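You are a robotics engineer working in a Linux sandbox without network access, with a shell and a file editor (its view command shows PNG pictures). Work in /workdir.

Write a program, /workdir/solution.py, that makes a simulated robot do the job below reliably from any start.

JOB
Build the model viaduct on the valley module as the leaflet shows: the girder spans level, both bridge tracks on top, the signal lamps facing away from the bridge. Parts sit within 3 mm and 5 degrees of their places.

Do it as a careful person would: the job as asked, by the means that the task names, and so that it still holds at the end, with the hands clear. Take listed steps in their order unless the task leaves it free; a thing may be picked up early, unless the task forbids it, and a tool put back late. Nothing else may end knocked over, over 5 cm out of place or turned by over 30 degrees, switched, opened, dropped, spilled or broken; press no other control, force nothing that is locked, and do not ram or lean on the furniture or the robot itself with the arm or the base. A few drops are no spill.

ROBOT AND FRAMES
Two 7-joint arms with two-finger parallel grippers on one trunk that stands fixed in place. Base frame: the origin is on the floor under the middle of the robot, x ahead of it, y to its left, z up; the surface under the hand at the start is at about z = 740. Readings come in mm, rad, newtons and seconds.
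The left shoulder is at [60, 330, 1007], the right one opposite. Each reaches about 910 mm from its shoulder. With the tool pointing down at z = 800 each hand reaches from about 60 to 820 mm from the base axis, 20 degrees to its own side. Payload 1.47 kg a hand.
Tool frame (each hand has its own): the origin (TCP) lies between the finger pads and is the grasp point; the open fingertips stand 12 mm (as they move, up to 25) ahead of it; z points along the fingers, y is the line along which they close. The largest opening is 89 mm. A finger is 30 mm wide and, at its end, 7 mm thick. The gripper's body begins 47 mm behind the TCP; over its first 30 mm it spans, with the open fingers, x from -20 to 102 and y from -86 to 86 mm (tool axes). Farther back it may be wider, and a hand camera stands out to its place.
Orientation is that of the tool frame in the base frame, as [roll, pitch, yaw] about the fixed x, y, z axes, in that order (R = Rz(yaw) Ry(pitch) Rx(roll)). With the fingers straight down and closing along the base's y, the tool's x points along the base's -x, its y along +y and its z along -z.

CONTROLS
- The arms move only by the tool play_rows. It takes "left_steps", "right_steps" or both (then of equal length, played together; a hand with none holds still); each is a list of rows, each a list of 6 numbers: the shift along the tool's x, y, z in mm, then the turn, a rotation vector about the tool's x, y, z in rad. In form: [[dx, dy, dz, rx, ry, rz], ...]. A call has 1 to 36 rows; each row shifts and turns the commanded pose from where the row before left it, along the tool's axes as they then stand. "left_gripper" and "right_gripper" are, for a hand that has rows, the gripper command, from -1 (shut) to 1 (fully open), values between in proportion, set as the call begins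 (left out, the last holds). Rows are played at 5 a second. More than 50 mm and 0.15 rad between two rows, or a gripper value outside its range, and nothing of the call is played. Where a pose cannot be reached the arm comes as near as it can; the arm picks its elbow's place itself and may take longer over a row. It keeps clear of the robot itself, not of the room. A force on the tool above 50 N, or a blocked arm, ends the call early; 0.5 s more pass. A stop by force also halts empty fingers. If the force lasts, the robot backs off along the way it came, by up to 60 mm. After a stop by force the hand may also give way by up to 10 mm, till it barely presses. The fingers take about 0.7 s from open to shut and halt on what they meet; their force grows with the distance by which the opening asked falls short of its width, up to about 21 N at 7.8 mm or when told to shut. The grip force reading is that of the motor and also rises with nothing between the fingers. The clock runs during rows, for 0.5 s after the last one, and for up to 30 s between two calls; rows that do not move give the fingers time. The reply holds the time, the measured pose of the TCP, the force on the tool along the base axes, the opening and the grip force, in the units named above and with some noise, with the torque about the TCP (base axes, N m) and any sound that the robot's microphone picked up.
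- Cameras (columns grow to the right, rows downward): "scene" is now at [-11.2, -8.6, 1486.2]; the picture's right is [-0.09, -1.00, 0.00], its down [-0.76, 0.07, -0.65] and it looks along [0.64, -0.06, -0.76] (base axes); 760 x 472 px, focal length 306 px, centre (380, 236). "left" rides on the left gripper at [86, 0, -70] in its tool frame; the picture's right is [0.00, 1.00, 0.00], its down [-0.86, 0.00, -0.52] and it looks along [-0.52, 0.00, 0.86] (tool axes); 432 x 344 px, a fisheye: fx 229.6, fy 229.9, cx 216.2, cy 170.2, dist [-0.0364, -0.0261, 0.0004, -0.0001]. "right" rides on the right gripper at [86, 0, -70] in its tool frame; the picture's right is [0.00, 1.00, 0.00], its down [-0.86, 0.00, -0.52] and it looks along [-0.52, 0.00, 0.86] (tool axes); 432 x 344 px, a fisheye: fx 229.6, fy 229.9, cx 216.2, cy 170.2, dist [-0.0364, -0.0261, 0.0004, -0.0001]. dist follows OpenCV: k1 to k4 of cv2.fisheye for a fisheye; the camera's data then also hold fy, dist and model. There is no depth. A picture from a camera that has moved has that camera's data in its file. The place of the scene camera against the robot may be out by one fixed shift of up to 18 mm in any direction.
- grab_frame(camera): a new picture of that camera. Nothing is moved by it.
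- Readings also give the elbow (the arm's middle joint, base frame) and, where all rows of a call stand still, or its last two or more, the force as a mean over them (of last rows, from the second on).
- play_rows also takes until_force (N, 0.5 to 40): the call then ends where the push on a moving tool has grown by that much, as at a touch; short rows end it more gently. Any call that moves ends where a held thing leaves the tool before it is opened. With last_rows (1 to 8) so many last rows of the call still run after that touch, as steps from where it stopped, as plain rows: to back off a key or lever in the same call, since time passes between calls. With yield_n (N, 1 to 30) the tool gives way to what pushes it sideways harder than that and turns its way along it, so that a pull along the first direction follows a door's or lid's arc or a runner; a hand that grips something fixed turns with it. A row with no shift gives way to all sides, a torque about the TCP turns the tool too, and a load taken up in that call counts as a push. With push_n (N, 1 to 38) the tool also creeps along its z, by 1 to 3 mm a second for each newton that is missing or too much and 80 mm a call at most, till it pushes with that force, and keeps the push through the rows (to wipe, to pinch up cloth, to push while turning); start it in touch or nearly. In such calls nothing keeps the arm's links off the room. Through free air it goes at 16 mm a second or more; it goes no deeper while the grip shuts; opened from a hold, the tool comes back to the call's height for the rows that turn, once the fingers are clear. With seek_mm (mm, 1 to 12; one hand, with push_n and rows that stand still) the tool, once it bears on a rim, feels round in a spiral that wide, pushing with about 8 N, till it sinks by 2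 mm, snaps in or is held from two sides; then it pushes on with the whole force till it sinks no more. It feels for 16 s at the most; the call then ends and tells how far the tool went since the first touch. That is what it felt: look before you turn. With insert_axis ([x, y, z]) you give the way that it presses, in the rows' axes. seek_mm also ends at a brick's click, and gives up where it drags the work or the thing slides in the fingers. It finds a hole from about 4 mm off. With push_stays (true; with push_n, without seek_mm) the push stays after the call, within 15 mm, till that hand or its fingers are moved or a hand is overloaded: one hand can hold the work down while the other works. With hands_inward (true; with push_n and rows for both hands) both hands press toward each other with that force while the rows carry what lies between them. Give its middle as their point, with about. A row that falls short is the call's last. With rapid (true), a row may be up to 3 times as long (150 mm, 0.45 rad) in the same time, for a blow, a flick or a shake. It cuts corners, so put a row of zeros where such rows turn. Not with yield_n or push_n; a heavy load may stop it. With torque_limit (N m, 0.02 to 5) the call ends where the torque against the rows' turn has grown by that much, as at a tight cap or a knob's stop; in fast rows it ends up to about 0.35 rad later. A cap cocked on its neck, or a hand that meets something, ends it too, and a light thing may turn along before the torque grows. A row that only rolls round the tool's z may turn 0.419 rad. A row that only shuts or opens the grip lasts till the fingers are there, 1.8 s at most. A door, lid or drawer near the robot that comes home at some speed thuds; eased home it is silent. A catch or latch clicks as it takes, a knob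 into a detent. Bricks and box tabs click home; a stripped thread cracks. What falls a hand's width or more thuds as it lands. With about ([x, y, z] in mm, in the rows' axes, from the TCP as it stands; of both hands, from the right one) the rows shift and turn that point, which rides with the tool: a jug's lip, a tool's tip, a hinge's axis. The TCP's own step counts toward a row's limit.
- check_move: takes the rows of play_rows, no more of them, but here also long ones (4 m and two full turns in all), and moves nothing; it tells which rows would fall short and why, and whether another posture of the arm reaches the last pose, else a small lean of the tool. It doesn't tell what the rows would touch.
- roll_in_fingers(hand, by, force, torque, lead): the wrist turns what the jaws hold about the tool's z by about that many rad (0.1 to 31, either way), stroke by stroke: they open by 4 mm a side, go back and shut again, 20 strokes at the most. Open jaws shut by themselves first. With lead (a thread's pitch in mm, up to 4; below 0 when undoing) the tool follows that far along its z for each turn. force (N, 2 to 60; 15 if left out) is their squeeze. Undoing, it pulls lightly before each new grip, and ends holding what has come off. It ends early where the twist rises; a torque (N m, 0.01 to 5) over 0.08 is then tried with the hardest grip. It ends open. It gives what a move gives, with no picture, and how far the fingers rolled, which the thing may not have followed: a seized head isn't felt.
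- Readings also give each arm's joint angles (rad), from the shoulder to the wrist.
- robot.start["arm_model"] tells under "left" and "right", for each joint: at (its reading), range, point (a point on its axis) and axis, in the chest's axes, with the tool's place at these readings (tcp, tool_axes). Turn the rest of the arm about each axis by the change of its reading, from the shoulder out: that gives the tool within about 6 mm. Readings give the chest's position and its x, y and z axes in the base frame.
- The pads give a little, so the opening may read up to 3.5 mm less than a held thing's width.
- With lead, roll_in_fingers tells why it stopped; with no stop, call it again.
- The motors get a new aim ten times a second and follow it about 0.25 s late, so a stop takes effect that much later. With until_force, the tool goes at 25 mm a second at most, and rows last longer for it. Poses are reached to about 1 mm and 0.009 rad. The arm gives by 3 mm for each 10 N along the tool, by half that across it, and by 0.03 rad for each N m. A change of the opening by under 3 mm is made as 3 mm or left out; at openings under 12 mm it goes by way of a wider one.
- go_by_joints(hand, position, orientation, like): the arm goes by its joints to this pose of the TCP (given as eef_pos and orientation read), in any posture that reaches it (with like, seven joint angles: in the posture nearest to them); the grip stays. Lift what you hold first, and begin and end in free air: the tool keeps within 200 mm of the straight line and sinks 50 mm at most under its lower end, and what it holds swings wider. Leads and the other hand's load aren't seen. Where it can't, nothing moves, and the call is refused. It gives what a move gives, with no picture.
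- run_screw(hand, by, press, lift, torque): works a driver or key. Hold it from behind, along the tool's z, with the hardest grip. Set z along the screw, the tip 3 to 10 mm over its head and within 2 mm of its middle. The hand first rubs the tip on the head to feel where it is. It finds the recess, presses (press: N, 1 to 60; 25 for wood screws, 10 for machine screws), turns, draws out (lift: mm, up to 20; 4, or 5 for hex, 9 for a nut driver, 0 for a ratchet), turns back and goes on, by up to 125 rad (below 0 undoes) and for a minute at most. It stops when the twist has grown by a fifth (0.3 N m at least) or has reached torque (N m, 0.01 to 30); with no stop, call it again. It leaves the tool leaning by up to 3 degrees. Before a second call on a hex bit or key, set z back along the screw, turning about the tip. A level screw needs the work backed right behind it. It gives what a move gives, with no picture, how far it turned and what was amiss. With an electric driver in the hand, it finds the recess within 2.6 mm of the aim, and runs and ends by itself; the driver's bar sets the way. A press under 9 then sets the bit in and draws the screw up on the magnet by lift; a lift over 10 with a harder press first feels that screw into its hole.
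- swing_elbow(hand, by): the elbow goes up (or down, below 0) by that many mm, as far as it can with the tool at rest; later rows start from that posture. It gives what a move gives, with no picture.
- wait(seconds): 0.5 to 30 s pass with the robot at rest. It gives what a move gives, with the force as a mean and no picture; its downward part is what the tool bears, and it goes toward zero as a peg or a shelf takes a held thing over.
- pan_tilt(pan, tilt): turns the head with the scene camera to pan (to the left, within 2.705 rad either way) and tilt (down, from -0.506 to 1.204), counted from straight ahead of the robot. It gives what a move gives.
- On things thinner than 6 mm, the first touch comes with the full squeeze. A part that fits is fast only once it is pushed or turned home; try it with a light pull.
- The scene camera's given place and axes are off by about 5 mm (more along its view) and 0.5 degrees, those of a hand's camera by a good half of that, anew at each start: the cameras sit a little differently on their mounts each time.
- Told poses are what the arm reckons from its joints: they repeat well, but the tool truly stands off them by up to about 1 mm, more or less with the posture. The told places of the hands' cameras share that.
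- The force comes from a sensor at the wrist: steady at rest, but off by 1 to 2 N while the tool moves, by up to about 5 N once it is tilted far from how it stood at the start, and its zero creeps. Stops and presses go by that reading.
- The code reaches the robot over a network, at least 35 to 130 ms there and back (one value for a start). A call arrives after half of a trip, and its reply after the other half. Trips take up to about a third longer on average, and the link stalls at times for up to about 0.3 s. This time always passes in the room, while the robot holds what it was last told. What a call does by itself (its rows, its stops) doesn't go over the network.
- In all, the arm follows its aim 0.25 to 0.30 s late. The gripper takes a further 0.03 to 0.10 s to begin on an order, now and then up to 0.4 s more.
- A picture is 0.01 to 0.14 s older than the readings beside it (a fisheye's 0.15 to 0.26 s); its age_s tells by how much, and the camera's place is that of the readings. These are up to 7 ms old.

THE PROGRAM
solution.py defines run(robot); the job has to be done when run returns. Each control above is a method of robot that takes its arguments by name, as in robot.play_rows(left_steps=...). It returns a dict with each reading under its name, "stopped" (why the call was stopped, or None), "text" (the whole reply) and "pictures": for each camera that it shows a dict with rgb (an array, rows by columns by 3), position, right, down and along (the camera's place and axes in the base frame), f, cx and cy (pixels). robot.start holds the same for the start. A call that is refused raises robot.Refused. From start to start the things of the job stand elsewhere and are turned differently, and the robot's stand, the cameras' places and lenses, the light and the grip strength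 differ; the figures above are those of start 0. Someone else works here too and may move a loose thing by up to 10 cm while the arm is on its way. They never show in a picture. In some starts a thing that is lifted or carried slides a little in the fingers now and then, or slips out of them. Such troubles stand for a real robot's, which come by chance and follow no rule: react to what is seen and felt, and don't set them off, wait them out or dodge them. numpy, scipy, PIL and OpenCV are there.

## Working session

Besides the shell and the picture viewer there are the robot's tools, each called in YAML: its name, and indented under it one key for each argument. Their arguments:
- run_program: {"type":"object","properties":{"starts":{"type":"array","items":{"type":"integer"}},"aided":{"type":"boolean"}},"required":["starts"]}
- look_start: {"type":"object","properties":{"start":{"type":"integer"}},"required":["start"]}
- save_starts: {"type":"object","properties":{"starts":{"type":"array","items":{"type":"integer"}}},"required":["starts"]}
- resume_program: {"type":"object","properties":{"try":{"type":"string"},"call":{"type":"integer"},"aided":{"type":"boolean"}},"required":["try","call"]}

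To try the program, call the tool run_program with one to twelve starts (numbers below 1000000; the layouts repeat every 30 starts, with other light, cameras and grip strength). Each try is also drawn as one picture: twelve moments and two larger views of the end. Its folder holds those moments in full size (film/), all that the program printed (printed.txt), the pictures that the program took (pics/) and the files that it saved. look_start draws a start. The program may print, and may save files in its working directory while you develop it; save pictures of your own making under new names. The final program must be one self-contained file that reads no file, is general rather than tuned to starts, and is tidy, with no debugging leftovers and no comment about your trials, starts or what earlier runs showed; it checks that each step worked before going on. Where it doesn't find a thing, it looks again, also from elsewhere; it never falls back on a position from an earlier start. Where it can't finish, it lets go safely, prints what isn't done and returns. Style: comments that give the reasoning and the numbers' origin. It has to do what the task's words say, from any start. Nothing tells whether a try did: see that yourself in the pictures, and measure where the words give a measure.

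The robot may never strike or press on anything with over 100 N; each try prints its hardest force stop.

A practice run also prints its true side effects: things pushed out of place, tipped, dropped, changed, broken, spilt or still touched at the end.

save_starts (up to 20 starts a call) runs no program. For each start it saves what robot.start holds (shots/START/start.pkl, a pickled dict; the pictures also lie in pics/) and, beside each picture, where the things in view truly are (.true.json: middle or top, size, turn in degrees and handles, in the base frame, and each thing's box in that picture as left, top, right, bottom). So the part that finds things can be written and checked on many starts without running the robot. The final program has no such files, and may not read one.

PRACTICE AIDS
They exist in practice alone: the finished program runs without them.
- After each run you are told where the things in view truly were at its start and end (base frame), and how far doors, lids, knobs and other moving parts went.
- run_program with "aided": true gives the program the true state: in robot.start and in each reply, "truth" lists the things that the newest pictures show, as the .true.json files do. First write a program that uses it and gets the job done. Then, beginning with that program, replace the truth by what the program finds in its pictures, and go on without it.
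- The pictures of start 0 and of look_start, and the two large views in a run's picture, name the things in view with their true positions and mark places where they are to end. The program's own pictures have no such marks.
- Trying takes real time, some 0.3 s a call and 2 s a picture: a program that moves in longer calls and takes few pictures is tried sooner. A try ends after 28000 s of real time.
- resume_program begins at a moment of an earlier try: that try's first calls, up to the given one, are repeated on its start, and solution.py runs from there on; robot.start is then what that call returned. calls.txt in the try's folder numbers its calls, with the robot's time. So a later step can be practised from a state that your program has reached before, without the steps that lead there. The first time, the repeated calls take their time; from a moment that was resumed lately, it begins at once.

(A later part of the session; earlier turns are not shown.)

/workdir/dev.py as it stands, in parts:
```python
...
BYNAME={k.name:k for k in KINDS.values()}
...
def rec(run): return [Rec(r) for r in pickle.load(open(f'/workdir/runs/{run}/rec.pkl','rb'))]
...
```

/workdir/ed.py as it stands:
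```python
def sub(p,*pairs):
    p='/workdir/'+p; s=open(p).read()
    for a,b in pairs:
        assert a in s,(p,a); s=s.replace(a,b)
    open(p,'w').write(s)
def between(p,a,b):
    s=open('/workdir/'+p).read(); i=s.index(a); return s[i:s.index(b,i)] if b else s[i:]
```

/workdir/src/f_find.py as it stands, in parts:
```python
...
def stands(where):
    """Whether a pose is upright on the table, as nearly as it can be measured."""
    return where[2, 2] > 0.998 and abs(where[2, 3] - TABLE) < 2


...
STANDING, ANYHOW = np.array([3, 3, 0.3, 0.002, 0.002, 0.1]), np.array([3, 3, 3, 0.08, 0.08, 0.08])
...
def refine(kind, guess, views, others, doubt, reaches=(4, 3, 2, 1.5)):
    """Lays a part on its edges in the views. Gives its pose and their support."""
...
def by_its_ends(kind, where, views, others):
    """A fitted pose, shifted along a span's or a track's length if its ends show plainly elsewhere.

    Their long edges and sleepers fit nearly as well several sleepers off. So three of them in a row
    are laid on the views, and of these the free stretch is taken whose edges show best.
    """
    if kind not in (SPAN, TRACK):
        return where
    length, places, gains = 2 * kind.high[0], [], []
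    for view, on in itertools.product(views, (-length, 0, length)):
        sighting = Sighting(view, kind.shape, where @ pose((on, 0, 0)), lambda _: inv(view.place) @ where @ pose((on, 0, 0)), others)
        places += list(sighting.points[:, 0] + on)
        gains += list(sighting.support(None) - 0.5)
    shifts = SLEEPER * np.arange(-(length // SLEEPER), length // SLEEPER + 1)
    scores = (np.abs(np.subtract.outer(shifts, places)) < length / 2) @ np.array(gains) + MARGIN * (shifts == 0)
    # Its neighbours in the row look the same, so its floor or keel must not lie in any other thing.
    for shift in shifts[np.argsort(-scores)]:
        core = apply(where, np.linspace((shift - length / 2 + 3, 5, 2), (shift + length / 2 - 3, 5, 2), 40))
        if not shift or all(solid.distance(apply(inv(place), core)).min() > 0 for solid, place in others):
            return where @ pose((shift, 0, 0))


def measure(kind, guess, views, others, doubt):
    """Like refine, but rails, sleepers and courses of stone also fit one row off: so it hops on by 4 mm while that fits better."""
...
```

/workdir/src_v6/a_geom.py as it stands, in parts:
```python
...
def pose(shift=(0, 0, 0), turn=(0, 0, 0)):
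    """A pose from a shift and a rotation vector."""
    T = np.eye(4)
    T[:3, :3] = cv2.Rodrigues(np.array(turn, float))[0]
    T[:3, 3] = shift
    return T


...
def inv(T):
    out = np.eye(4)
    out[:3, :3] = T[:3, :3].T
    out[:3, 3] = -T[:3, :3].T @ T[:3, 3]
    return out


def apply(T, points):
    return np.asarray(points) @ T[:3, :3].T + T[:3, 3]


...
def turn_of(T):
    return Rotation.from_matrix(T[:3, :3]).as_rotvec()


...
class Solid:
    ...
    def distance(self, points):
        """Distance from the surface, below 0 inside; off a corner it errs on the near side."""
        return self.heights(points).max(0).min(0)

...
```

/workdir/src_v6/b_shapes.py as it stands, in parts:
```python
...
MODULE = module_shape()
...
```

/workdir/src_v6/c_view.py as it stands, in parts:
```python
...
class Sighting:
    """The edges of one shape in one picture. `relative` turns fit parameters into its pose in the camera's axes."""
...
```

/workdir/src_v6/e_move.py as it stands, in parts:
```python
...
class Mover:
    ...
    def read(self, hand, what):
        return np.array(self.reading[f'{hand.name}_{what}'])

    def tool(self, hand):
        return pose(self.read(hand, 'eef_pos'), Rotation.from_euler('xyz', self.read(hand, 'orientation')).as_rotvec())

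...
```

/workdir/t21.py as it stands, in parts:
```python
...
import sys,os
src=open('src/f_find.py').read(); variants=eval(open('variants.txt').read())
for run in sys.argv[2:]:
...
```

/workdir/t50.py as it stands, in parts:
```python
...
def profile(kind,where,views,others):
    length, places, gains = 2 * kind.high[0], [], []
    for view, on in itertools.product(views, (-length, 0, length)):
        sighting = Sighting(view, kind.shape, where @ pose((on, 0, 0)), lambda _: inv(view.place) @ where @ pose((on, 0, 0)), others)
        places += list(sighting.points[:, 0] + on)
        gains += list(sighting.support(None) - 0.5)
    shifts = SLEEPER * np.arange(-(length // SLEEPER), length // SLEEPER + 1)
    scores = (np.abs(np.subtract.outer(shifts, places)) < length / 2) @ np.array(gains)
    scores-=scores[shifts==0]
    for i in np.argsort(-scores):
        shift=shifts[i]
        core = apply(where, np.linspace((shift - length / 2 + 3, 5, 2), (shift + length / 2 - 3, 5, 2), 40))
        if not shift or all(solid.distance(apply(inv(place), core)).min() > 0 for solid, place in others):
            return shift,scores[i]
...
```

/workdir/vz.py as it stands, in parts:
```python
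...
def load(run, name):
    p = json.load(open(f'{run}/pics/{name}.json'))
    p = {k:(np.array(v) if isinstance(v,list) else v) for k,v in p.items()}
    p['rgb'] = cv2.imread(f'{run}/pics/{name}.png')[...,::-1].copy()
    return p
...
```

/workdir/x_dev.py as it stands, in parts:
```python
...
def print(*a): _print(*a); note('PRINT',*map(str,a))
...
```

```bash
cd /workdir && cat > t51.py <<'EOF'
import pickle,glob,numpy as np,collections
np.set_printoptions(precision=1,suppress=True,linewidth=200)
O=sum((pickle.load(open(f,'rb')) for f in glob.glob('/tmp/t50_*.pkl')),[])
O=[o for o in O if o[1]!='046_start100']
G=collections.defaultdict(list)
for o in O: G[o[0],o[3]].append(o)
for key,L in sorted(G.items()):
    fp=[(o[1][-3:],o[2],round(o[4][0][0],1),round(o[4][0][1],1),round(o[4][0][2],2)) for o in L if o[4][0][0]!=0]
    print(key,len(L),'false',sorted(fp,key=lambda a:-a[3])[:8])
    for off in (1,-1,3,-6):
        g=np.array([o[4][off][1] for o in L]); res=np.array([o[4][off][3]+o[4][off][0] for o in L]); s=np.array([o[4][off][2] for o in L])
        print('    ',off,'gain pct',np.percentile(g,[2,10,50,90]),'right',np.mean(np.abs(res)<4.5).round(2),'support',np.percentile(s*100,[10,50,90]))
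EOF
python3 t51.py
```

```text
('confirm', 'bridge track') 172 false [('t87', 282, np.float64(6.5), np.float64(9.2), np.float64(0.69)), ('t87', 281, np.float64(6.5), np.float64(4.8), np.float64(0.77)), ('t87', 274, np.float64(-6.5), np.float64(1.8), np.float64(0.8)), ('t87', 158, np.float64(6.5), np.float64(1.2), np.float64(0.81))]
     1 gain pct [0.  1.5 6.1 9.6] right 0.94 support [75.1 80.4 86.5]
     -1 gain pct [ 4.5  6.5  9.9 12.9] right 0.98 support [75.5 81.3 87. ]
     3 gain pct [ 6.1 27.8 35.2 41.4] right 0.98 support [69.4 75.6 81.5]
     -6 gain pct [30.1 46.8 60.9 73.2] right 0.99 support [64.7 72.6 80. ]
('confirm', 'girder span') 342 false [('t84', 72, np.float64(6.5), np.float64(23.2), np.float64(0.83)), ('t84', 71, np.float64(6.5), np.float64(22.7), np.float64(0.87)), ('104', 71, np.float64(-6.5), np.float64(22.6), np.float64(0.88)), ('t98', 63, np.float64(6.5), np.float64(21.9), np.float64(0.79)), ('103', 85, np.float64(-6.5), np.float64(21.7), np.float64(0.87)), ('t82', 111, np.float64(-6.5), np.float64(21.3), np.float64(0.83)), ('t61', 77, np.float64(-6.5), np.float64(20.6), np.float64(0.83)), ('t69', 158, np.float64(-6.5), np.float64(19.9), np.float64(0.87))]
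     1 gain pct [0.  0.  0.  6.7] right 0.52 support [60.1 66.2 71.5]
     -1 gain pct [0.  0.  2.  6.9] right 0.57 support [60.  65.6 71.3]
     3 gain pct [ 0.   0.   2.8 13. ] right 0.61 support [48.4 53.  59. ]
     -6 gain pct [ 2.8 11.1 21.3 31.6] right 0.92 support [37.8 43.4 51.3]
('seat', 'bridge track') 80 false [('t64', 175, np.float64(-6.5), np.float64(2.8), np.float64(0.81)), ('t98', 114, np.float64(-6.5), np.float64(0.3), np.float64(0.81))]
     1 gain pct [0.  0.  0.  6.7] right 0.42 support [70.6 77.3 81. ]
     -1 gain pct [ 0.   1.3 11.5 17.1] right 0.95 support [70.6 76.6 80.5]
     3 gain pct [ 0.   0.   2.  18.5] right 0.61 support [70.  76.5 80.2]
     -6 gain pct [ 4.  17.3 43.1 77.3] right 1.0 support [66.6 74.  78.9]
('seat', 'girder span') 157 false [('t91', 78, np.float64(-6.5), np.float64(22.7), np.float64(0.8)), ('102', 75, np.float64(-6.5), np.float64(19.4), np.float64(0.84)), ('t99', 76, np.float64(-6.5), np.float64(19.1), np.float64(0.9)), ('t95', 67, np.float64(6.5), np.float64(18.9), np.float64(0.84)), ('t62', 100, np.float64(-6.5), np.float64(18.4), np.float64(0.9)), ('107', 67, np.float64(-6.5), np.float64(16.2), np.float64(0.79)), ('t92', 61, np.float64(-6.5), np.float64(15.8), np.float64(0.83)), ('102', 67, np.float64(-6.5), np.float64(15.7), np.float64(0.83))]
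     1 gain pct [0. 0. 0. 0.] right 0.06 support [66.3 71.7 74.6]
     -1 gain pct [0. 0. 0. 0.] right 0.01 support [63.2 68.7 79.6]
     3 gain pct [0. 0. 0. 0.] right 0.0 support [62.6 67.7 70.5]
     -6 gain pct [ 0.   0.  13.4 40.3] right 0.78 support [44.8 49.3 64.3]
('survey', 'bridge track') 78 false []
     1 gain pct [ 0.   1.1  7.1 12.4] right 0.91 support [69.  75.6 78.6]
     -1 gain pct [ 0.   0.2  8.1 14. ] right 0.9 support [68.5 75.5 78.8]
     3 gain pct [ 0.   6.1 36.5 56. ] right 0.95 support [68.7 74.9 78.1]
     -6 gain pct [  3.9  18.7  72.3 114.6] right 0.99 support [67.7 74.  77.6]
('table', 'bridge track') 2 false [('t87', 245, np.float64(6.5), np.float64(9.6), np.float64(0.61)), ('t83', 56, np.float64(-6.5), np.float64(5.8), np.float64(0.54))]
     1 gain pct [0.2 1.  5.  9.1] right 0.0 support [50. 55. 60.]
     -1 gain pct [ 8.   8.8 12.9 17.1] right 0.0 support [47.6 52.8 57.9]
     3 gain pct [ 0.4  1.9  9.7 17.5] right 0.0 support [61.4 61.5 61.5]
     -6 gain pct [26.3 30.  48.6 67.2] right 1.0 support [45.6 48.8 52.1]
('table', 'girder span') 6 false [('t64', 121, np.float64(-6.5), np.float64(17.3), np.float64(0.9)), ('t67', 120, np.float64(6.5), np.float64(16.4), np.float64(0.85)), ('105', 99, np.float64(-6.5), np.float64(13.1), np.float64(0.85)), ('t97', 95, np.float64(6.5), np.float64(10.3), np.float64(0.87)), ('t82', 71, np.float64(6.5), np.float64(9.0), np.float64(0.87))]
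     1 gain pct [0. 0. 0. 0.] right 0.0 support [64.9 66.5 74.5]
     -1 gain pct [0. 0. 0. 0.] right 0.0 support [62.7 68.8 73.3]
     3 gain pct [ 0.5  2.4 10.  16.6] right 0.83 support [52.4 54.7 63.8]
     -6 gain pct [48.2 49.9 59.7 63.7] right 1.0 support [42.  43.6 45.8]
```

```bash
cd /workdir && sed -i 's/@ pose((on, 0, 0)), others)$/@ pose((on, 0, 0)), others, np.abs(kind.shape.points[:,0])<kind.high[0]-0.3)/' t50.py && grep -n "Sighting(" t50.py | cut -c1-80 && rm /tmp/t50_*.pkl && time (for b in 044 046; do OMP_NUM_THREADS=1 python3 t50.py /tmp/t50_$b.pkl $(ls runs | grep "^${b}_") & done; wait) && sed -i 's/round(o\[4\]\[0\]\[0\],1),round(o\[4\]\[0\]\[1\],1),round(o\[4\]\[0\]\[2\],2)/*map(float,np.round(o[4][0][:3],2))/' t51.py && python3 t51.py
```

```text
7:        sighting = Sighting(view, kind.shape, where @ pose((on, 0, 0)), lambda
('confirm', 'bridge track') 88 false [('t87', 282, 6.52, 6.39, 0.69), ('t87', 281, 6.52, 1.06, 0.77)]
     1 gain pct [ 1.5  6.   9.3 11.4] right 0.98 support [75.4 80.  85.8]
     -1 gain pct [ 3.9  5.8  8.2 10. ] right 0.98 support [75.9 81.  86.6]
     3 gain pct [ 0.  29.9 36.6 40.8] right 0.97 support [69.5 74.8 80.8]
     -6 gain pct [27.8 44.1 56.2 69. ] right 0.98 support [65.2 72.5 79.5]
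('confirm', 'girder span') 164 false []
     1 gain pct [0.  0.  1.5 5.3] right 0.85 support [60.9 66.  71.4]
     -1 gain pct [0.  0.  3.9 6.8] right 0.86 support [60.1 65.7 71.5]
     3 gain pct [ 5.5 10.2 14.  18.4] right 0.95 support [48.5 53.1 58.1]
     -6 gain pct [17.3 23.9 33.  40.2] right 0.92 support [38.1 43.5 52. ]
('seat', 'bridge track') 40 false []
     1 gain pct [0.  0.  1.3 5.2] right 0.6 support [70.2 76.5 80.7]
     -1 gain pct [ 0.8  1.9  8.  11.2] right 0.98 support [70.5 75.5 80.1]
     3 gain pct [ 0.   0.   5.6 16.6] right 0.72 support [69.8 76.4 79.7]
     -6 gain pct [14.  20.7 37.9 79.4] right 1.0 support [66.8 71.9 77.7]
('seat', 'girder span') 77 false []
     1 gain pct [0.  0.  0.1 5.8] right 0.55 support [66.2 71.2 74.1]
     -1 gain pct [ 0.5  4.1  7.4 12.8] right 0.97 support [63.5 68.1 79.4]
     3 gain pct [ 0.  0.  0. 17.] right 0.3 support [62.3 67.2 70.6]
     -6 gain pct [12.4 37.1 55.7 80.4] right 0.95 support [45.1 49.1 64.5]
('survey', 'bridge track') 38 false []
     1 gain pct [ 0.   0.   7.6 13.4] right 0.89 support [66.4 75.4 78. ]
     -1 gain pct [ 0.   0.   8.4 16.5] right 0.87 support [66.3 75.5 78. ]
     3 gain pct [ 0.   3.4 27.2 52. ] right 0.92 support [66.9 74.6 77.7]
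     -6 gain pct [  9.5  24.3  64.  124. ] right 1.0 support [65.7 73.7 76.4]
('table', 'bridge track') 2 false [('t87', 245, 6.52, 6.19, 0.61), ('t83', 56, 97.8, 5.73, 0.54)]
     1 gain pct [0.2 1.  5.  8.9] right 0.0 support [50. 55. 60.]
     -1 gain pct [ 7.7  8.3 11.3 14.3] right 0.0 support [47.6 52.8 57.9]
     3 gain pct [ 0.6  2.7 12.8 23. ] right 0.0 support [61.4 61.5 61.5]
     -6 gain pct [25.6 29.4 48.5 67.5] right 1.0 support [45.6 48.8 52.1]
('table', 'girder span') 3 false []
     1 gain pct [ 3.8  5.7 15.2 17.5] right 1.0 support [64.3 66.  71.3]
     -1 gain pct [ 2.1  3.2  8.9 13.8] right 1.0 support [68.6 69.1 71.9]
     3 gain pct [46.3 47.4 53.3 56.9] right 1.0 support [52.  53.  58.3]
     -6 gain pct [ 94.1  95.3 101.4 103.1] right 1.0 support [43.4 44.1 45.3]
real	1m0.644s
user	1m54.688s
sys	0m0.785s
```

```bash
cd /workdir && grep -n -A7 -E "#(245|281)\b" runs/044_start87/notes.txt | cut -c1-230; grep -n -B3 -A5 -E "#56\b" runs/044_start83/notes.txt | cut -c1-230
```

```text
223:  down [0.1 1.2 0.3] | #245 | #246
224-  left [0.2 -2.7 1.8] [0.9 -0.0 -0.1] 0.65 | #247 | #248
225-  left [0.2 -2.3 -0.3] [13.0 -1.7 -0.8] 0.79
226-MOVE bridge track right 1.14 30.80 0.00 True 1632.40 | #249 | near bridge track 0.58
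227-  confirm bridge track [2.2 0.1] 0.81 | #250
228-  confirm bridge track [0.4 0.1] 0.87
229-  shut 30.80 27.50 [0.5 -0.3 0.4] | #251 | hold [-0.1 0.7 0.6] [0.0 -0.2 -0.3] 0.87 
230-PRINT call 965 go_by_joints stopped (right hand): the held thing left the tool; the commanded pose is now the measured one [330.6 469.9 1080.1] [646.2 -127.0 924.9]
--
255:MOVE bridge track right 1.36 30.80 0.66 True 1829.40 | #281 | near bridge track 0.66
256-  confirm bridge track [0.9 0.1] 0.68 | #282
257-  confirm bridge track [0.8 0.2] 0.69
258-  shut 30.80 27.60 [0.4 -0.1 0.7] | #283 | hold [0.1 -0.3 0.2] [0.1 0.4 -0.2] 0.72  | #284 | hold [0.5 -0.2 -0.0] [0.1 0.2 -0.1] 0.73  | off [0.8 -0.8 34.9] [2.9 2.1 -0.5]
259-  down 16 [0.2 -0.3 15.8] False [0.0 0.0 0.0] [-20.0 20.0 10.0] | #285 | hold [0.0 -0.0 0.2] [-0.0 0.3 -0.2] 0.72  | off [-1.0 -0.4 16.5] [-0.1 3.5 -0.9]
260-  down -1.50 [1.0 -0.9 3.5] False [-0.8 -0.8 5.7] [550.0 40.0 60.0] | #286 | hold [0.1 0.0 0.1] [0.1 0.0 -0.0] 0.72  | off [-0.8 -0.1 11.2] [-0.4 0.6 0.9]
261-  down -1.50 [1.0 0.4 3.3] False [-0.7 -1.0 5.6] [540.0 20.0 60.0] | #287 | hold [0.6 -0.2 -0.0] [0.0 0.0 -0.2] 0.73  | off [0.5 -0.4 11.5] [0.9 2.0 -0.2]
262-  down -1.50 [0.3 -2.7 0.3] False [-0.4 -0.1 2.0] [40.0 -40.0 0.0] | #288 | #289
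44-  built abutment [1.4 1.4] 0.80 True
45-MOVE abutment right 4.16 0 20.00 False 335.50 | #54 | near abutment 0.70 | near short pier 0.74
46-  confirm abutment [0.7 0.1] 0.70 | #55
47:  confirm abutment [0.6 0.9] 0.72 | dragged [-28.6 -52.7 -0.1] [-30.0 -52.0 0.0] [0.6 -0.1 5.9] | #56 | #57
48-  left [0.4 1.7 -0.4] [0.5 0.6 -0.2] 0.81
49-MOVE abutment right 3.37 38 9.81 False 384.50 | #58 | near abutment 0.76 | near short pier 0.68
50-  confirm abutment [0.9 0.1] 0.76 | #59
51-  confirm abutment [0.7 0.1] 0.76
52-  shut 38.00 27.70 [0.1 -0.4 0.0] | #60 | hold [1.1 0.4 0.2] [0.1 -0.8 -0.1] 0.69  | #61 | hold [2.3 0.7 1.2] [-0.1 -1.0 -0.0] 0.77 SLID | near girder span 0.72 | near signal 0.78 | near tall pier 0.71 | near medium pier 0.84 |
```

```bash
cd /workdir && python3 - <<'EOF'
from ed import *
sub('src/f_find.py',
('''    length, places, gains = 2 * kind.high[0], [], []
    for view, on in itertools.product(views, (-length, 0, length)):
        sighting = Sighting(view, kind.shape, where @ pose((on, 0, 0)), lambda _: inv(view.place) @ where @ pose((on, 0, 0)), others)
''','''    length, places, gains = 2 * kind.high[0], [], []
    inner = np.abs(kind.shape.points[:, 0]) < kind.high[0] - 0.3
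    for view, on in itertools.product(views, (-length, 0, length)):
        laid = where @ pose((on, 0, 0))
        sighting = Sighting(view, kind.shape, laid, lambda _: inv(view.place) @ laid, others, inner)
'''),
('''    scores = (np.abs(np.subtract.outer(shifts, places)) < length / 2) @ np.array(gains) + MARGIN * (shifts == 0)
''','''    # In one close view, a sleeper's length at the ends is worth about 8; the fitted place gets a start of 2.
    scores = (np.abs(np.subtract.outer(shifts, places)) < length / 2) @ np.array(gains) + 2 * (shifts == 0)
'''))
EOF
cat > t52.py <<'EOF'
exec(open('/workdir/dev.py').read())
import sys,re
out=[]
for run in sys.argv[2:]:
    R=rec(run); t=open(f'/workdir/runs/{run}/notes.txt').read()
    for m in re.finditer(r'#(\d+)[^#\n]*\n  confirm ([a-z ]+) \[[^\]]*\] ([0-9.]+)',t):
        i=int(m[1]); r=R[i]; k=BYNAME[m[2]]; v=r['view']
        def d(w): return k.hull.distance(apply(inv(w),[np.r_[(v.tool[:3,3]+v.tool[:3,2]*0)[:2],apply(w,k.middle)[2]]]))[0]
        w=min((w for n,w,b in r['parts'] if n==k.name),key=d)
        oth=[(MODULE,r['module'])]+[(BYNAME[n].shape,u) for n,u,b in r['parts'] if u is not w]
        a,sa=refine(k,w,[v],oth,STANDING/2,(3,2,1.5)); t0=time.time(); b,sb=measure(k,a,[v],oth,STANDING/2); t0=time.time()-t0
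        D=inv(a@pose(k.middle))@b@pose(k.middle)
        out.append((run,i,k.name,stands(w),float(m[3]),sa,sb,D[:3,3],np.degrees(turn_of(D)[2]),t0))
pickle.dump(out,open(sys.argv[1],'wb'))
EOF
time (OMP_NUM_THREADS=1 python3 t52.py /tmp/t52_a.pkl $(ls runs | grep -E "^04[46]_") & OMP_NUM_THREADS=1 python3 t52.py /tmp/t52_b.pkl $(ls runs | grep -E "^04[25]_") ; wait)
python3 - <<'EOF'
import pickle,glob,numpy as np
np.set_printoptions(precision=1,suppress=True,linewidth=200)
O=sum((pickle.load(open(f,'rb')) for f in glob.glob('/tmp/t52_*.pkl')),[])
print(len(O),np.mean([o[-1] for o in O]))
for o in O:
    if np.linalg.norm(o[7])>1.2 or abs(o[8])>2 or o[4]<.4: print(o[0][4:],o[1],o[2],o[3],o[4],round(o[5],2),round(o[6],2),o[7],round(o[8],1))
EOF
```

```text
1191 0.10847142341255041
start82 74 girder span True 0.16 0.16 0.18 [ 4.3 -0.1 -0. ] 0.9
start83 193 signal False 0.6 0.6 0.61 [ 0.1 -0.2 -0. ] 2.4
start83 254 signal False 0.67 0.67 0.69 [-0.4 -1.3 -0. ] 3.0
start84 54 medium pier True 0.71 0.71 0.79 [-0.1  1.5 -0. ] -0.1
start87 104 girder span False 0.47 0.47 0.72 [-0.1 -3.1  0.1] 0.1
start87 159 bridge track True 0.83 0.83 0.88 [ 3.2 -0.  -0.2] 0.0
start87 242 bridge track False 0.58 0.58 0.81 [0.  1.5 0. ] -0.1
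start87 282 bridge track False 0.69 0.69 0.87 [ 5.6  0.  -1. ] 0.1
start88 101 girder span True 0.2 0.2 0.48 [70.5 -2.6 -0. ] -5.1
start100 125 bridge track True 0.68 0.68 0.83 [-29.5   0.1   0.1] 0.1
start100 126 bridge track True 0.68 0.68 0.9 [-29.6   0.    0.2] -0.0
start100 132 bridge track False 0.74 0.74 0.83 [-25.9  -0.   -0.3] -0.0
start100 133 bridge track False 0.75 0.75 0.84 [-25.9  -0.   -0.2] -0.0
start100 143 bridge track False 0.75 0.75 0.84 [-32.5   0.   -0.1] 0.0
start100 144 bridge track False 0.75 0.75 0.84 [-32.5  -0.   -0.2] 0.0
start105 74 girder span True 0.3 0.3 0.87 [53.3  3.1  0.1] -0.1
start58 73 girder span True 0.08 0.08 0.5 [-169.4   -2.1    0. ] 0.9
start61 86 girder span True 0.18 0.18 0.5 [-169.3   -2.5   -0. ] 1.1
start64 96 girder span True 0.16 0.16 0.87 [89.7  3.2  0.2] -0.6
start66 68 girder span True 0.48 0.48 0.83 [-0.  -3.3 -0. ] -0.1
start67 69 girder span True 0.27 0.27 0.48 [88.4 -3.7  0. ] 4.8
start67 91 girder span True 0.71 0.71 0.74 [2.  0.1 0.2] -0.3
start69 73 tall pier False 0.64 0.64 0.7 [-0.5 -0.6 -0.2] -4.4
start69 74 tall pier False 0.7 0.7 0.72 [ 0.2 -0.3 -0.1] -2.4
start69 114 medium pier False 0.65 0.65 0.69 [-0.2  0.6 -0. ] -6.2
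start69 120 medium pier False 0.78 0.78 0.82 [-1.4 -0.9  0.2] 6.1
start69 121 medium pier False 0.64 0.64 0.69 [-3.9 -0.  -0. ] 1.1
start90 63 girder span True 0.12 0.12 0.5 [156.7  -1.8  -0. ] -1.4
start92 64 girder span True 0.26 0.26 0.83 [67.9 -0.5  0.1] -0.7
start93 110 girder span True 0.14 0.14 0.31 [53.4  0.8  0. ] -4.2
start94 137 signal True 0.67 0.67 0.68 [-0.3  0.1 -0. ] -3.5
start98 72 girder span True 0.22 0.22 0.22 [-0.3  0.1 -0. ] -0.1
real	1m18.584s
user	2m24.711s
sys	0m1.704s
```

```bash
cd /workdir && sed -n 141,186p runs/046_start100/notes.txt | cut -c1-240; grep -c "something lies" runs/04*/notes.txt | grep -v ":0"; cat src/e_move.py
```

```text
  confirm bridge track [0.2 0.0] 0.89
  shut 30.70 27.80 [0.3 -0.7 -0.4] | #152 | hold [0.1 0.3 -0.1] [0.2 0.2 -0.1] 0.89  | #153 | hold [-0.3 0.6 -0.1] [0.2 0.2 -0.1] 0.89  | off [-0.9 0.1 35.5] [1.9 3.4 -0.0]
  down 16 [-0.2 -0.5 15.5] False [0.2 -0.6 -0.9] [110.0 30.0 -30.0] | #154 | hold [-0.0 0.1 -0.3] [0.2 0.2 -0.1] 0.88  | off [0.1 -0.4 16.2] [1.1 3.8 -0.3]
  down -1.50 [0.3 -1.5 8.7] True [0.3 -0.8 0.5] [230.0 0.0 -40.0] | #155 | hold [-0.0 0.4 -0.2] [0.1 0.2 -0.0] 0.89  | off [-1.2 0.3 14.9] [5.4 1.0 2.5]
  down -1.50 [0.6 -0.0 8.9] True [0.0 -0.6 0.3] [240.0 20.0 -10.0] | #156 | hold [0.0 0.2 -0.1] [0.1 0.2 -0.1] 0.89  | off [0.3 0.2 15.1] [5.7 0.7 3.5]
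  down -1.50 [0.3 -2.7 7.4] True [0.3 -0.9 -0.8] [180.0 50.0 -20.0] | #157 | hold [0.1 0.2 -0.2] [0.1 -0.6 -0.0] 0.89  | off [-2.2 -0.9 16.0] [-4.6 -40.6 3.2] | #158 | hold [0.1 0.3 0.1] [0.1 -0.5 -0.1] 0.87  | off [0.4 0.0 16.3] [-1.1 0.2 
  down -1.50 [-0.5 -1.1 8.2] True [-0.1 -0.8 0.5] [180.0 -10.0 -20.0] | #159 | hold [0.1 0.4 0.3] [0.2 -1.4 -0.1] 0.89 SLID | off [-1.6 1.4 15.1] [1.7 -15.4 5.3]
  down -1.50 [1.1 -1.3 6.7] True [0.0 -0.6 0.4] [240.0 -20.0 -40.0] | #160 | hold [0.4 -0.3 0.3] [0.1 -1.2 0.1] 0.88 SLID | off [-1.2 -0.7 15.8] [3.3 -34.0 0.1] | #161 | hold [-0.2 0.2 -0.2] [0.1 0.0 -0.0] 0.88  | off [-0.9 0.5 15.6] [3.1 1
  down -1.50 [0.5 0.1 7.4] True [0.0 -0.7 0.6] [230.0 10.0 -20.0] | #162 | hold [-0.1 0.2 0.2] [0.1 -1.1 -0.0] 0.86  | off [-1.0 0.5 15.7] [1.9 -19.3 2.4]
  down -1.50 [0.5 -2.9 6.0] True [-0.2 -0.8 1.6] [290.0 30.0 -10.0] | #163 | hold [-0.0 0.3 0.0] [0.1 -2.6 0.0] 0.86 SLID | off [-2.1 0.3 15.7] [3.0 -45.2 -0.6] | #164 | hold [0.2 0.1 0.3] [0.0 0.0 -0.0] 0.88  | off [0.8 0.9 15.5] [3.8 10.0
  down -1.50 [-0.4 0.3 7.3] True [0.4 -0.6 0.3] [190.0 90.0 -30.0]
PRINT the bridge track does not go in | #165 | hold [0.4 -0.1 0.5] [-0.0 -1.7 0.0] 0.85 SLID | off [0.5 -0.0 115.8] [1.1 -31.1 -4.5] | #166 | hold [-0.3 0.0 0.1] [-0.1 -0.0 -0.0] 0.85  | off [-0.0 -0.0 115.2] [0.7 -0.4 -1.2]
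  down [1.0 0.9 1.4] | #167 | #168
  left [0.8 -1.0 0.3] [-0.4 0.1 -0.1] 0.85 | #169 | #170 | #171 | #172 | #173 | #174 | #175 | #176 | #177 | #178 | #179 | #180 | #181 | #182 | #183 | #184 | #185 | #186 | #187 | #188
survey 20 [647.0 -89.6] 0.00 0.80
  found signal 0.80 [459.6 -316.0 740.3] [-0.0 0.0 1.0]
  found signal 0.72 [503.4 175.9 740.4] [0.0 0.0 1.0]
  found bridge track 0.71 [477.7 -176.1 740.4] [-0.0 0.0 1.0]
  built bridge track [0.8 0.5] 0.60 True
  built girder span [0.6 0.3] 0.79 True
  built girder span [0.9 0.5] 0.71 True
MOVE bridge track right 1.14 30.80 0.01 True 1190.10 | #189 | near bridge track 0.83
  confirm bridge track [0.2 0.1] 0.84 | #190
  confirm bridge track [0.3 0.0] 0.90
  shut 30.70 27.40 [0.3 -0.8 0.5] | #191 | hold [0.0 0.3 -0.1] [-0.5 0.0 0.1] 0.88  | #192 | hold [-0.1 0.1 -0.1] [-0.4 0.0 -0.0] 0.90  | off [-0.9 0.3 35.4] [-8.1 2.8 4.4]
  down 16 [-0.1 0.3 16.5] False [0.3 -0.9 -0.2] [150.0 30.0 -20.0] | #193 | hold [0.3 0.2 -0.1] [-0.4 0.0 0.1] 0.89  | off [0.6 0.0 16.5] [-9.8 1.8 4.6]
  down -1.50 [1.2 -1.0 8.2] True [-0.3 -0.8 1.0] [280.0 20.0 10.0] | #194 | hold [-0.3 0.3 0.2] [-0.4 -0.7 0.0] 0.89  | off [-1.5 0.5 15.4] [-8.9 -13.5 7.1] | #195 | hold [0.2 0.4 0.0] [-0.4 -0.8 0.1] 0.89  | off [0.3 -0.3 15.9] [3.7 0.2 -4
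  down -1.50 [1.8 0.4 6.0] True [0.1 -0.9 0.5] [220.0 40.0 -20.0] | #196 | hold [0.4 0.3 0.4] [-0.3 -3.0 0.0] 0.89 SLID | off [-0.1 -0.6 16.0] [-1.4 -38.3 -0.3] | #197 | hold [-0.2 -0.1 0.0] [-0.2 0.1 0.1] 0.87  | off [-0.1 -0.4 15.6] [-0.3
  down -1.50 [0.8 -1.6 4.7] False [-0.7 -0.5 6.3] [450.0 90.0 -10.0] | #198 | hold [0.3 -0.0 0.8] [-0.1 -2.7 0.1] 0.87 SLID | off [-1.1 0.1 10.5] [3.8 -47.6 -1.8] | #199 | hold [-0.1 0.1 0.2] [-0.1 -0.0 -0.0] 0.88  | off [-0.5 -0.4 16.3] [-
  down -1.50 [-0.6 -1.3 5.5] True [0.6 -0.7 0.6] [280.0 70.0 -30.0] | #200 | hold [-0.1 -0.2 0.8] [-0.1 -2.7 -0.1] 0.86 SLID | off [-1.1 0.5 16.0] [-2.2 -46.2 -2.4] | #201 | hold [0.1 -0.1 -0.2] [0.0 -0.0 0.1] 0.86  | off [-0.2 -0.2 15.3] [
  down -1.50 [1.7 -0.8 5.3] True [0.3 -0.8 0.3] [210.0 70.0 -40.0] | #202 | hold [0.3 0.2 0.3] [0.1 -3.0 0.0] 0.87 SLID | off [-1.1 -0.8 16.1] [8.7 -43.0 -2.6] | #203 | hold [0.2 -0.0 0.3] [-0.0 -0.0 0.1] 0.85  | off [-0.4 0.4 15.5] [4.6 7.
  down -1.50 [-0.1 0.8 5.1] True [0.0 -1.5 0.9] [270.0 70.0 -10.0] | #204 | hold [0.2 -0.3 1.0] [-0.1 -3.3 0.0] 0.86 SLID | off [0.6 1.1 16.2] [5.8 -51.5 -0.2] | #205 | hold [-0.0 0.4 0.3] [0.0 0.1 -0.1] 0.87  | off [-0.4 1.2 15.5] [-1.7 2.
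  down -1.50 [-0.5 -3.7 5.2] True [0.4 -0.5 0.5] [170.0 30.0 -40.0] | #206 | hold [0.5 0.1 1.0] [0.1 -2.6 0.0] 0.87 SLID | off [-3.7 1.2 16.3] [-0.1 -47.0 1.9] | #207 | hold [-0.4 0.1 -0.0] [-0.0 -0.1 0.0] 0.86  | off [-0.5 0.5 15.7] [-3.8 
  down -1.50 [-0.0 -0.9 5.0] True [0.4 -0.9 0.7] [220.0 50.0 -40.0]
PRINT the bridge track does not go in | #208 | hold [0.0 0.0 0.3] [-0.1 -3.5 -0.0] 0.85 SLID | near signal 0.86 | off [-0.1 -0.4 115.8] [-4.2 -59.2 -2.4] | #209 | hold [0.2 -0.1 0.1] [0.0 -0.1 -0.0] 0.87  | near signal 0.86 | off [-0.3 -0.5
  down [-0.8 0.1 7.5]
PRINT something lies where the bridge track was to stand | #210 | hold [0.2 -0.2 0.4] [-0.1 0.0 -0.0] 0.88  | near signal 0.87 | off [0.1 -0.1 115.3] [-5.2 -1.8 1.1]
  down [-0.3 0.1 7.8]
PRINT something lies where the bridge track was to stand | #211 | hold [-0.1 -0.0 0.2] [-0.0 0.0 -0.0] 0.88  | near signal 0.86 | off [-0.4 -0.3 116.0] [-4.3 -1.9 0.9]
  down [-0.7 0.0 7.5]
PRINT something lies where the bridge track was to stand | #212 | hold [-0.1 0.0 0.2] [-0.0 -0.1 -0.1] 0.87  | near signal 0.87 | off [0.2 -0.4 115.7] [-4.3 -2.2 0.6]
  down [-0.4 0.1 7.5] | #213 | #214
  left [0.2 2.2 0.1] [-0.2 -0.0 -1.5] 0.86 | #215 | #216 | #217 | #218 | #219 | #220 | #221 | #222 | #223 | #224 | #225 | #226 | #227 | #228 | #229 | #230 | #231 | #232 | #233 | #234
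survey 20 [647.1 -89.7] 0.00 0.80
  found signal 0.82 [459.5 -316.3 740.4] [-0.0 0.0 1.0]
  found signal 0.73 [503.1 175.7 740.5] [0.0 0.0 1.0]
runs/041_start48/notes.txt:1
runs/046_start100/notes.txt:6


# ---------------------------------------------------------------- moving and looking

class Trouble(Exception):
    """Something didn't go as planned; the step is then taken again from a new look."""


class Refusal(Trouble):
    """The robot would not take a call, and nothing moved."""


class NoWay(Trouble):
    """An arm can't get to a pose."""


class Hand(Arm):
    def __init__(self, start, name):
        super().__init__(start, name)
        self.name, self.side = name, 1 if name == 'left' else -1
        self.correction = np.zeros(6)   # how its camera truly sits against the told place
        self.part = None                # what it holds
        self.grip = None                # how it took that
        self.width = None               # the opening last read while holding it
        self.hold = None                # that part's pose in the tool's frame
        self.looks = None               # how that part showed in the last picture
        self.balks = []                 # where on the table it can't be set down
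        self.dead_ends = []             # the poses to which it found no way
        self.aim = None                 # the pose last commanded, while the arm is known to follow it
        self.parked = False
        # Beside its own shoulder and above all things: out of the other arm's way and the scene camera's.
        self.parking = pose((330, 470 * self.side, 1080)) @ turn_z(90 * self.side) @ DOWN


class Mover:
    """Moves one hand at a time and keeps it clear of what is known to stand on the bench."""

    def __init__(self, robot):
        self.robot, self.reading = robot, robot.start
        self.hands = [Hand(robot.start, name) for name in ('left', 'right')]
        self.relief = None
        self.last_held = []             # the kind of part that was last in a hand, and where

    def call(self, control, **arguments):
        """Uses one of the robot's controls, and tells why it stopped, if it did."""
        try:
            self.reading = getattr(self.robot, control)(**arguments)
        except self.robot.Refused as refusal:
            raise Refusal(f'{control} was refused: {refusal}') from None
        stopped = self.reading['stopped']
        for hand in self.hands:
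            if hand.part is not None:
                self.last_held = [(hand.part.kind, self.read(hand, 'eef_pos'))]
                # Fingers that close further may still hold the part by a narrower place; empty ones are shut in 0.7 s.
                if self.read(hand, 'width') < hand.width - 2:
                    self.reading = self.robot.wait(seconds=1.0)
                hand.width = self.read(hand, 'width')
                if hand.width < 1 or 'left the tool' in (stopped or ''):
                    name, hand.part = hand.part.kind.name, None
                    raise Trouble(f'the {name} slipped out of the fingers')
        return stopped

    def read(self, hand, what):
        return np.array(self.reading[f'{hand.name}_{what}'])

    def tool(self, hand):
        return pose(self.read(hand, 'eef_pos'), Rotation.from_euler('xyz', self.read(hand, 'orientation')).as_rotvec())

    def opening(self, hand):
        return round(float(self.read(hand, 'width')))

    def cloud(self, hand):
        """The hand with what it holds, as points in the tool's frame."""
        points = gripper_cloud(self.opening(hand))
        return points if hand.part is None else np.concatenate([points, apply(hand.hold, hand.part.kind.cloud)])

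    def commanded(self, hand):
        """The pose that the next row goes on from. The joints follow it in steps of 0.1 degrees, so
        reckoning from the measured pose would add one such step's error to the next."""
        now = self.tool(hand)
        return now if hand.aim is None or gap(now, hand.aim)[0] > 1.6 else hand.aim

    def slide(self, hand, *poses, step=20.0, **options):
        """Goes straight from pose to pose in rows of so many mm; tells why it stopped, if it did."""
        rows = []
        for begin, end in zip((self.commanded(hand), *poses), poses):
            way = inv(begin) @ end
            shift, turn = way[:3, 3], turn_of(way)
            count = int(max(np.linalg.norm(shift) / step, np.linalg.norm(turn) / 0.08)) + 1
            rows += [[*(shift @ pose(turn=turn * i / count)[:3, :3] / count).tolist(), *(turn / count).tolist()] for i in range(count)]
        for first in range(0, len(rows), 36):
            hand.aim = None
            if stopped := self.call('play_rows', **{f'{hand.name}_steps': rows[first:first + 36]}, **options):
                return stopped
        hand.aim = poses[-1]
        return None

    def lower(self, hand, goal, *onward, **options):
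        """Goes down to a pose, coming straight over it in the first 4 mm, and from there on through others."""
        drop = self.commanded(hand)[2, 3] - goal[2, 3]
        return self.slide(hand, *[shifted(goal, (0, 0, drop - 4))] * int(drop > 6), goal, *onward, **options)

    def rise(self, hand, height):
        return self.slide(hand, shifted(self.commanded(hand), (0, 0, height)), step=12.0)

    def fingers(self, hand, opening):
        self.call('play_rows', **{f'{hand.name}_steps': [[0] * 6] * 4, f'{hand.name}_gripper': min(1, opening / 44.5 - 1)})

    def routes(self, hand, goal):
        """Ways to a pose as lists of joint angles, shortest first: straight, or drawn up and back at either end."""
        def detours(end, roll):
            back = unit((hand.shoulder - end[:3, 3]) * (1, 1, 0))
            poses = [shifted(end, (0, 0, up) + away * way) for up in (50, 120) for away in (0, 70, 160)
                     for way in (back, np.array([-1, 0, 0]))[:2 if away else 1]]
            # Near the end of its range, the last joint stays as it is rather than unwinding a whole turn.
            joints = hand.inverse(poses)
            joints = np.where(np.abs(joints[:, 6:] - roll) < 1, joints, hand.inverse(poses, np.clip(roll, -2.9, 2.9)))
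            return [[]] + [[q] for q in joints if np.isfinite(q[0])]

        first, last = self.read(hand, 'joint angles'), hand.inverse(goal)[0]
        if np.isnan(last[0]):
            return []
        routes = [[first, *a, *b, last] for a, b in itertools.product(detours(self.tool(hand), first[6]), detours(goal, last[6]))]
        return sorted(routes, key=lambda route: len(route) / 4 + np.abs(np.diff(route, axis=0)[:, :6]).sum())

    def clear_route(self, hand, goal, refused):
        """The shortest route that clears the bench and leads by none of the refused steps between postures, if there is one."""
        cloud, ends, verdicts = self.cloud(hand), np.array([hand.forward([self.read(hand, 'joint angles')])[0][0], goal]), {}

        def rooms(poses):
            return np.full(len(poses), Relief.MOST) if self.relief is None else self.relief.room(cloud, poses, floor=10)

        def clear(a, b):
            if (key := (*a, *b)) not in verdicts:
                # No point of the hand moves much more than 15 mm between two of these postures.
                poses = hand.forward(np.linspace(a, b, int(np.abs(b - a) @ (45, 45, 20, 30, 20, 20, 8)) + 2))[0]
                # The hand keeps 10 mm from everything. Where it begins or ends nearer than that, it gains room as it moves off.
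                away = np.linalg.norm(poses[:, None, :2, 3] - ends[:, :2, 3], axis=2)
                needed = (at_ends - 1 + np.maximum(0, away - 30) // 8).min(1).clip(None, 10)
                verdicts[key] = (rooms(poses) >= needed).all() and not any(np.allclose((a, b), leg, atol=0.05) for leg in refused)
            return verdicts[key]

        at_ends = rooms(ends)
        routes = self.routes(hand, goal) if at_ends[1] >= 2 else []
        return next((route for route in routes if all(map(clear, route, route[1:]))), None)

    def swing(self, hand, begin, end, to=None):
        """Goes from one posture to another. The robot may refuse a wide turn, most of all with a load, and yet take its halves."""
        hand.parked, hand.aim = False, None
        to = hand.forward([end])[0][0] if to is None else to
        try:
            stopped = self.call('go_by_joints', hand=hand.name, position=to[:3, 3].tolist(), like=end.tolist(),
                                orientation=Rotation.from_matrix(to[:3, :3]).as_euler('xyz').tolist())
        except Refusal:
            if np.abs(end - begin).max() < 0.6:
                raise
            self.swing(hand, begin, (begin + end) / 2)
            self.swing(hand, (begin + end) / 2, end, to)
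        else:
            if stopped:
                raise Trouble(f'the {hand.name} arm stopped on its way: {stopped}')

    def travel(self, hand, goal):
        """Goes through free air to a pose, once the other arm is out of the way."""
        other, refused = self.hands[hand is self.hands[0]], []
        if not other.parked and goal is not hand.parking:
            self.travel(other, other.parking)
        while len(refused) < 12 and (route := self.clear_route(hand, goal, refused)):
            try:
                for leg in zip(route, route[1:]):
                    self.swing(hand, *leg, goal if leg[1] is route[-1] else None)
            except Refusal as refusal:
                note('PRINT', 'refused leg', leg[0], leg[1], str(refusal))
                refused.append(leg)
            else:
                hand.parked, hand.aim = goal is hand.parking, goal
                return
        hand.dead_ends.append(goal)
        raise NoWay(f'the {hand.name} arm finds no way')

    def look_from(self, hand, where):
        """A list of one picture from a pose with the fingers open, or of none if there is no way there."""
        if self.opening(hand) < 85:
            self.fingers(hand, 89)
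        try:
            self.travel(hand, where)
        except NoWay:
            note('PRINT', 'view skipped', where[:3, 3])
            return []
        return [self.look(hand)]

    def look(self, hand):
        """A picture from a hand at rest; it may be a quarter second old, hence the wait."""
        self.call('wait', seconds=0.5)
        view = View(self.robot.grab_frame(camera=hand.name)['pictures'][hand.name])
        view.hand, view.tool = hand, self.tool(hand)
        view.place = nudged(view.told, hand.correction)
        view.in_front = [(gripper(self.opening(hand)), view.told @ inv(MOUNT))]
        return view
```

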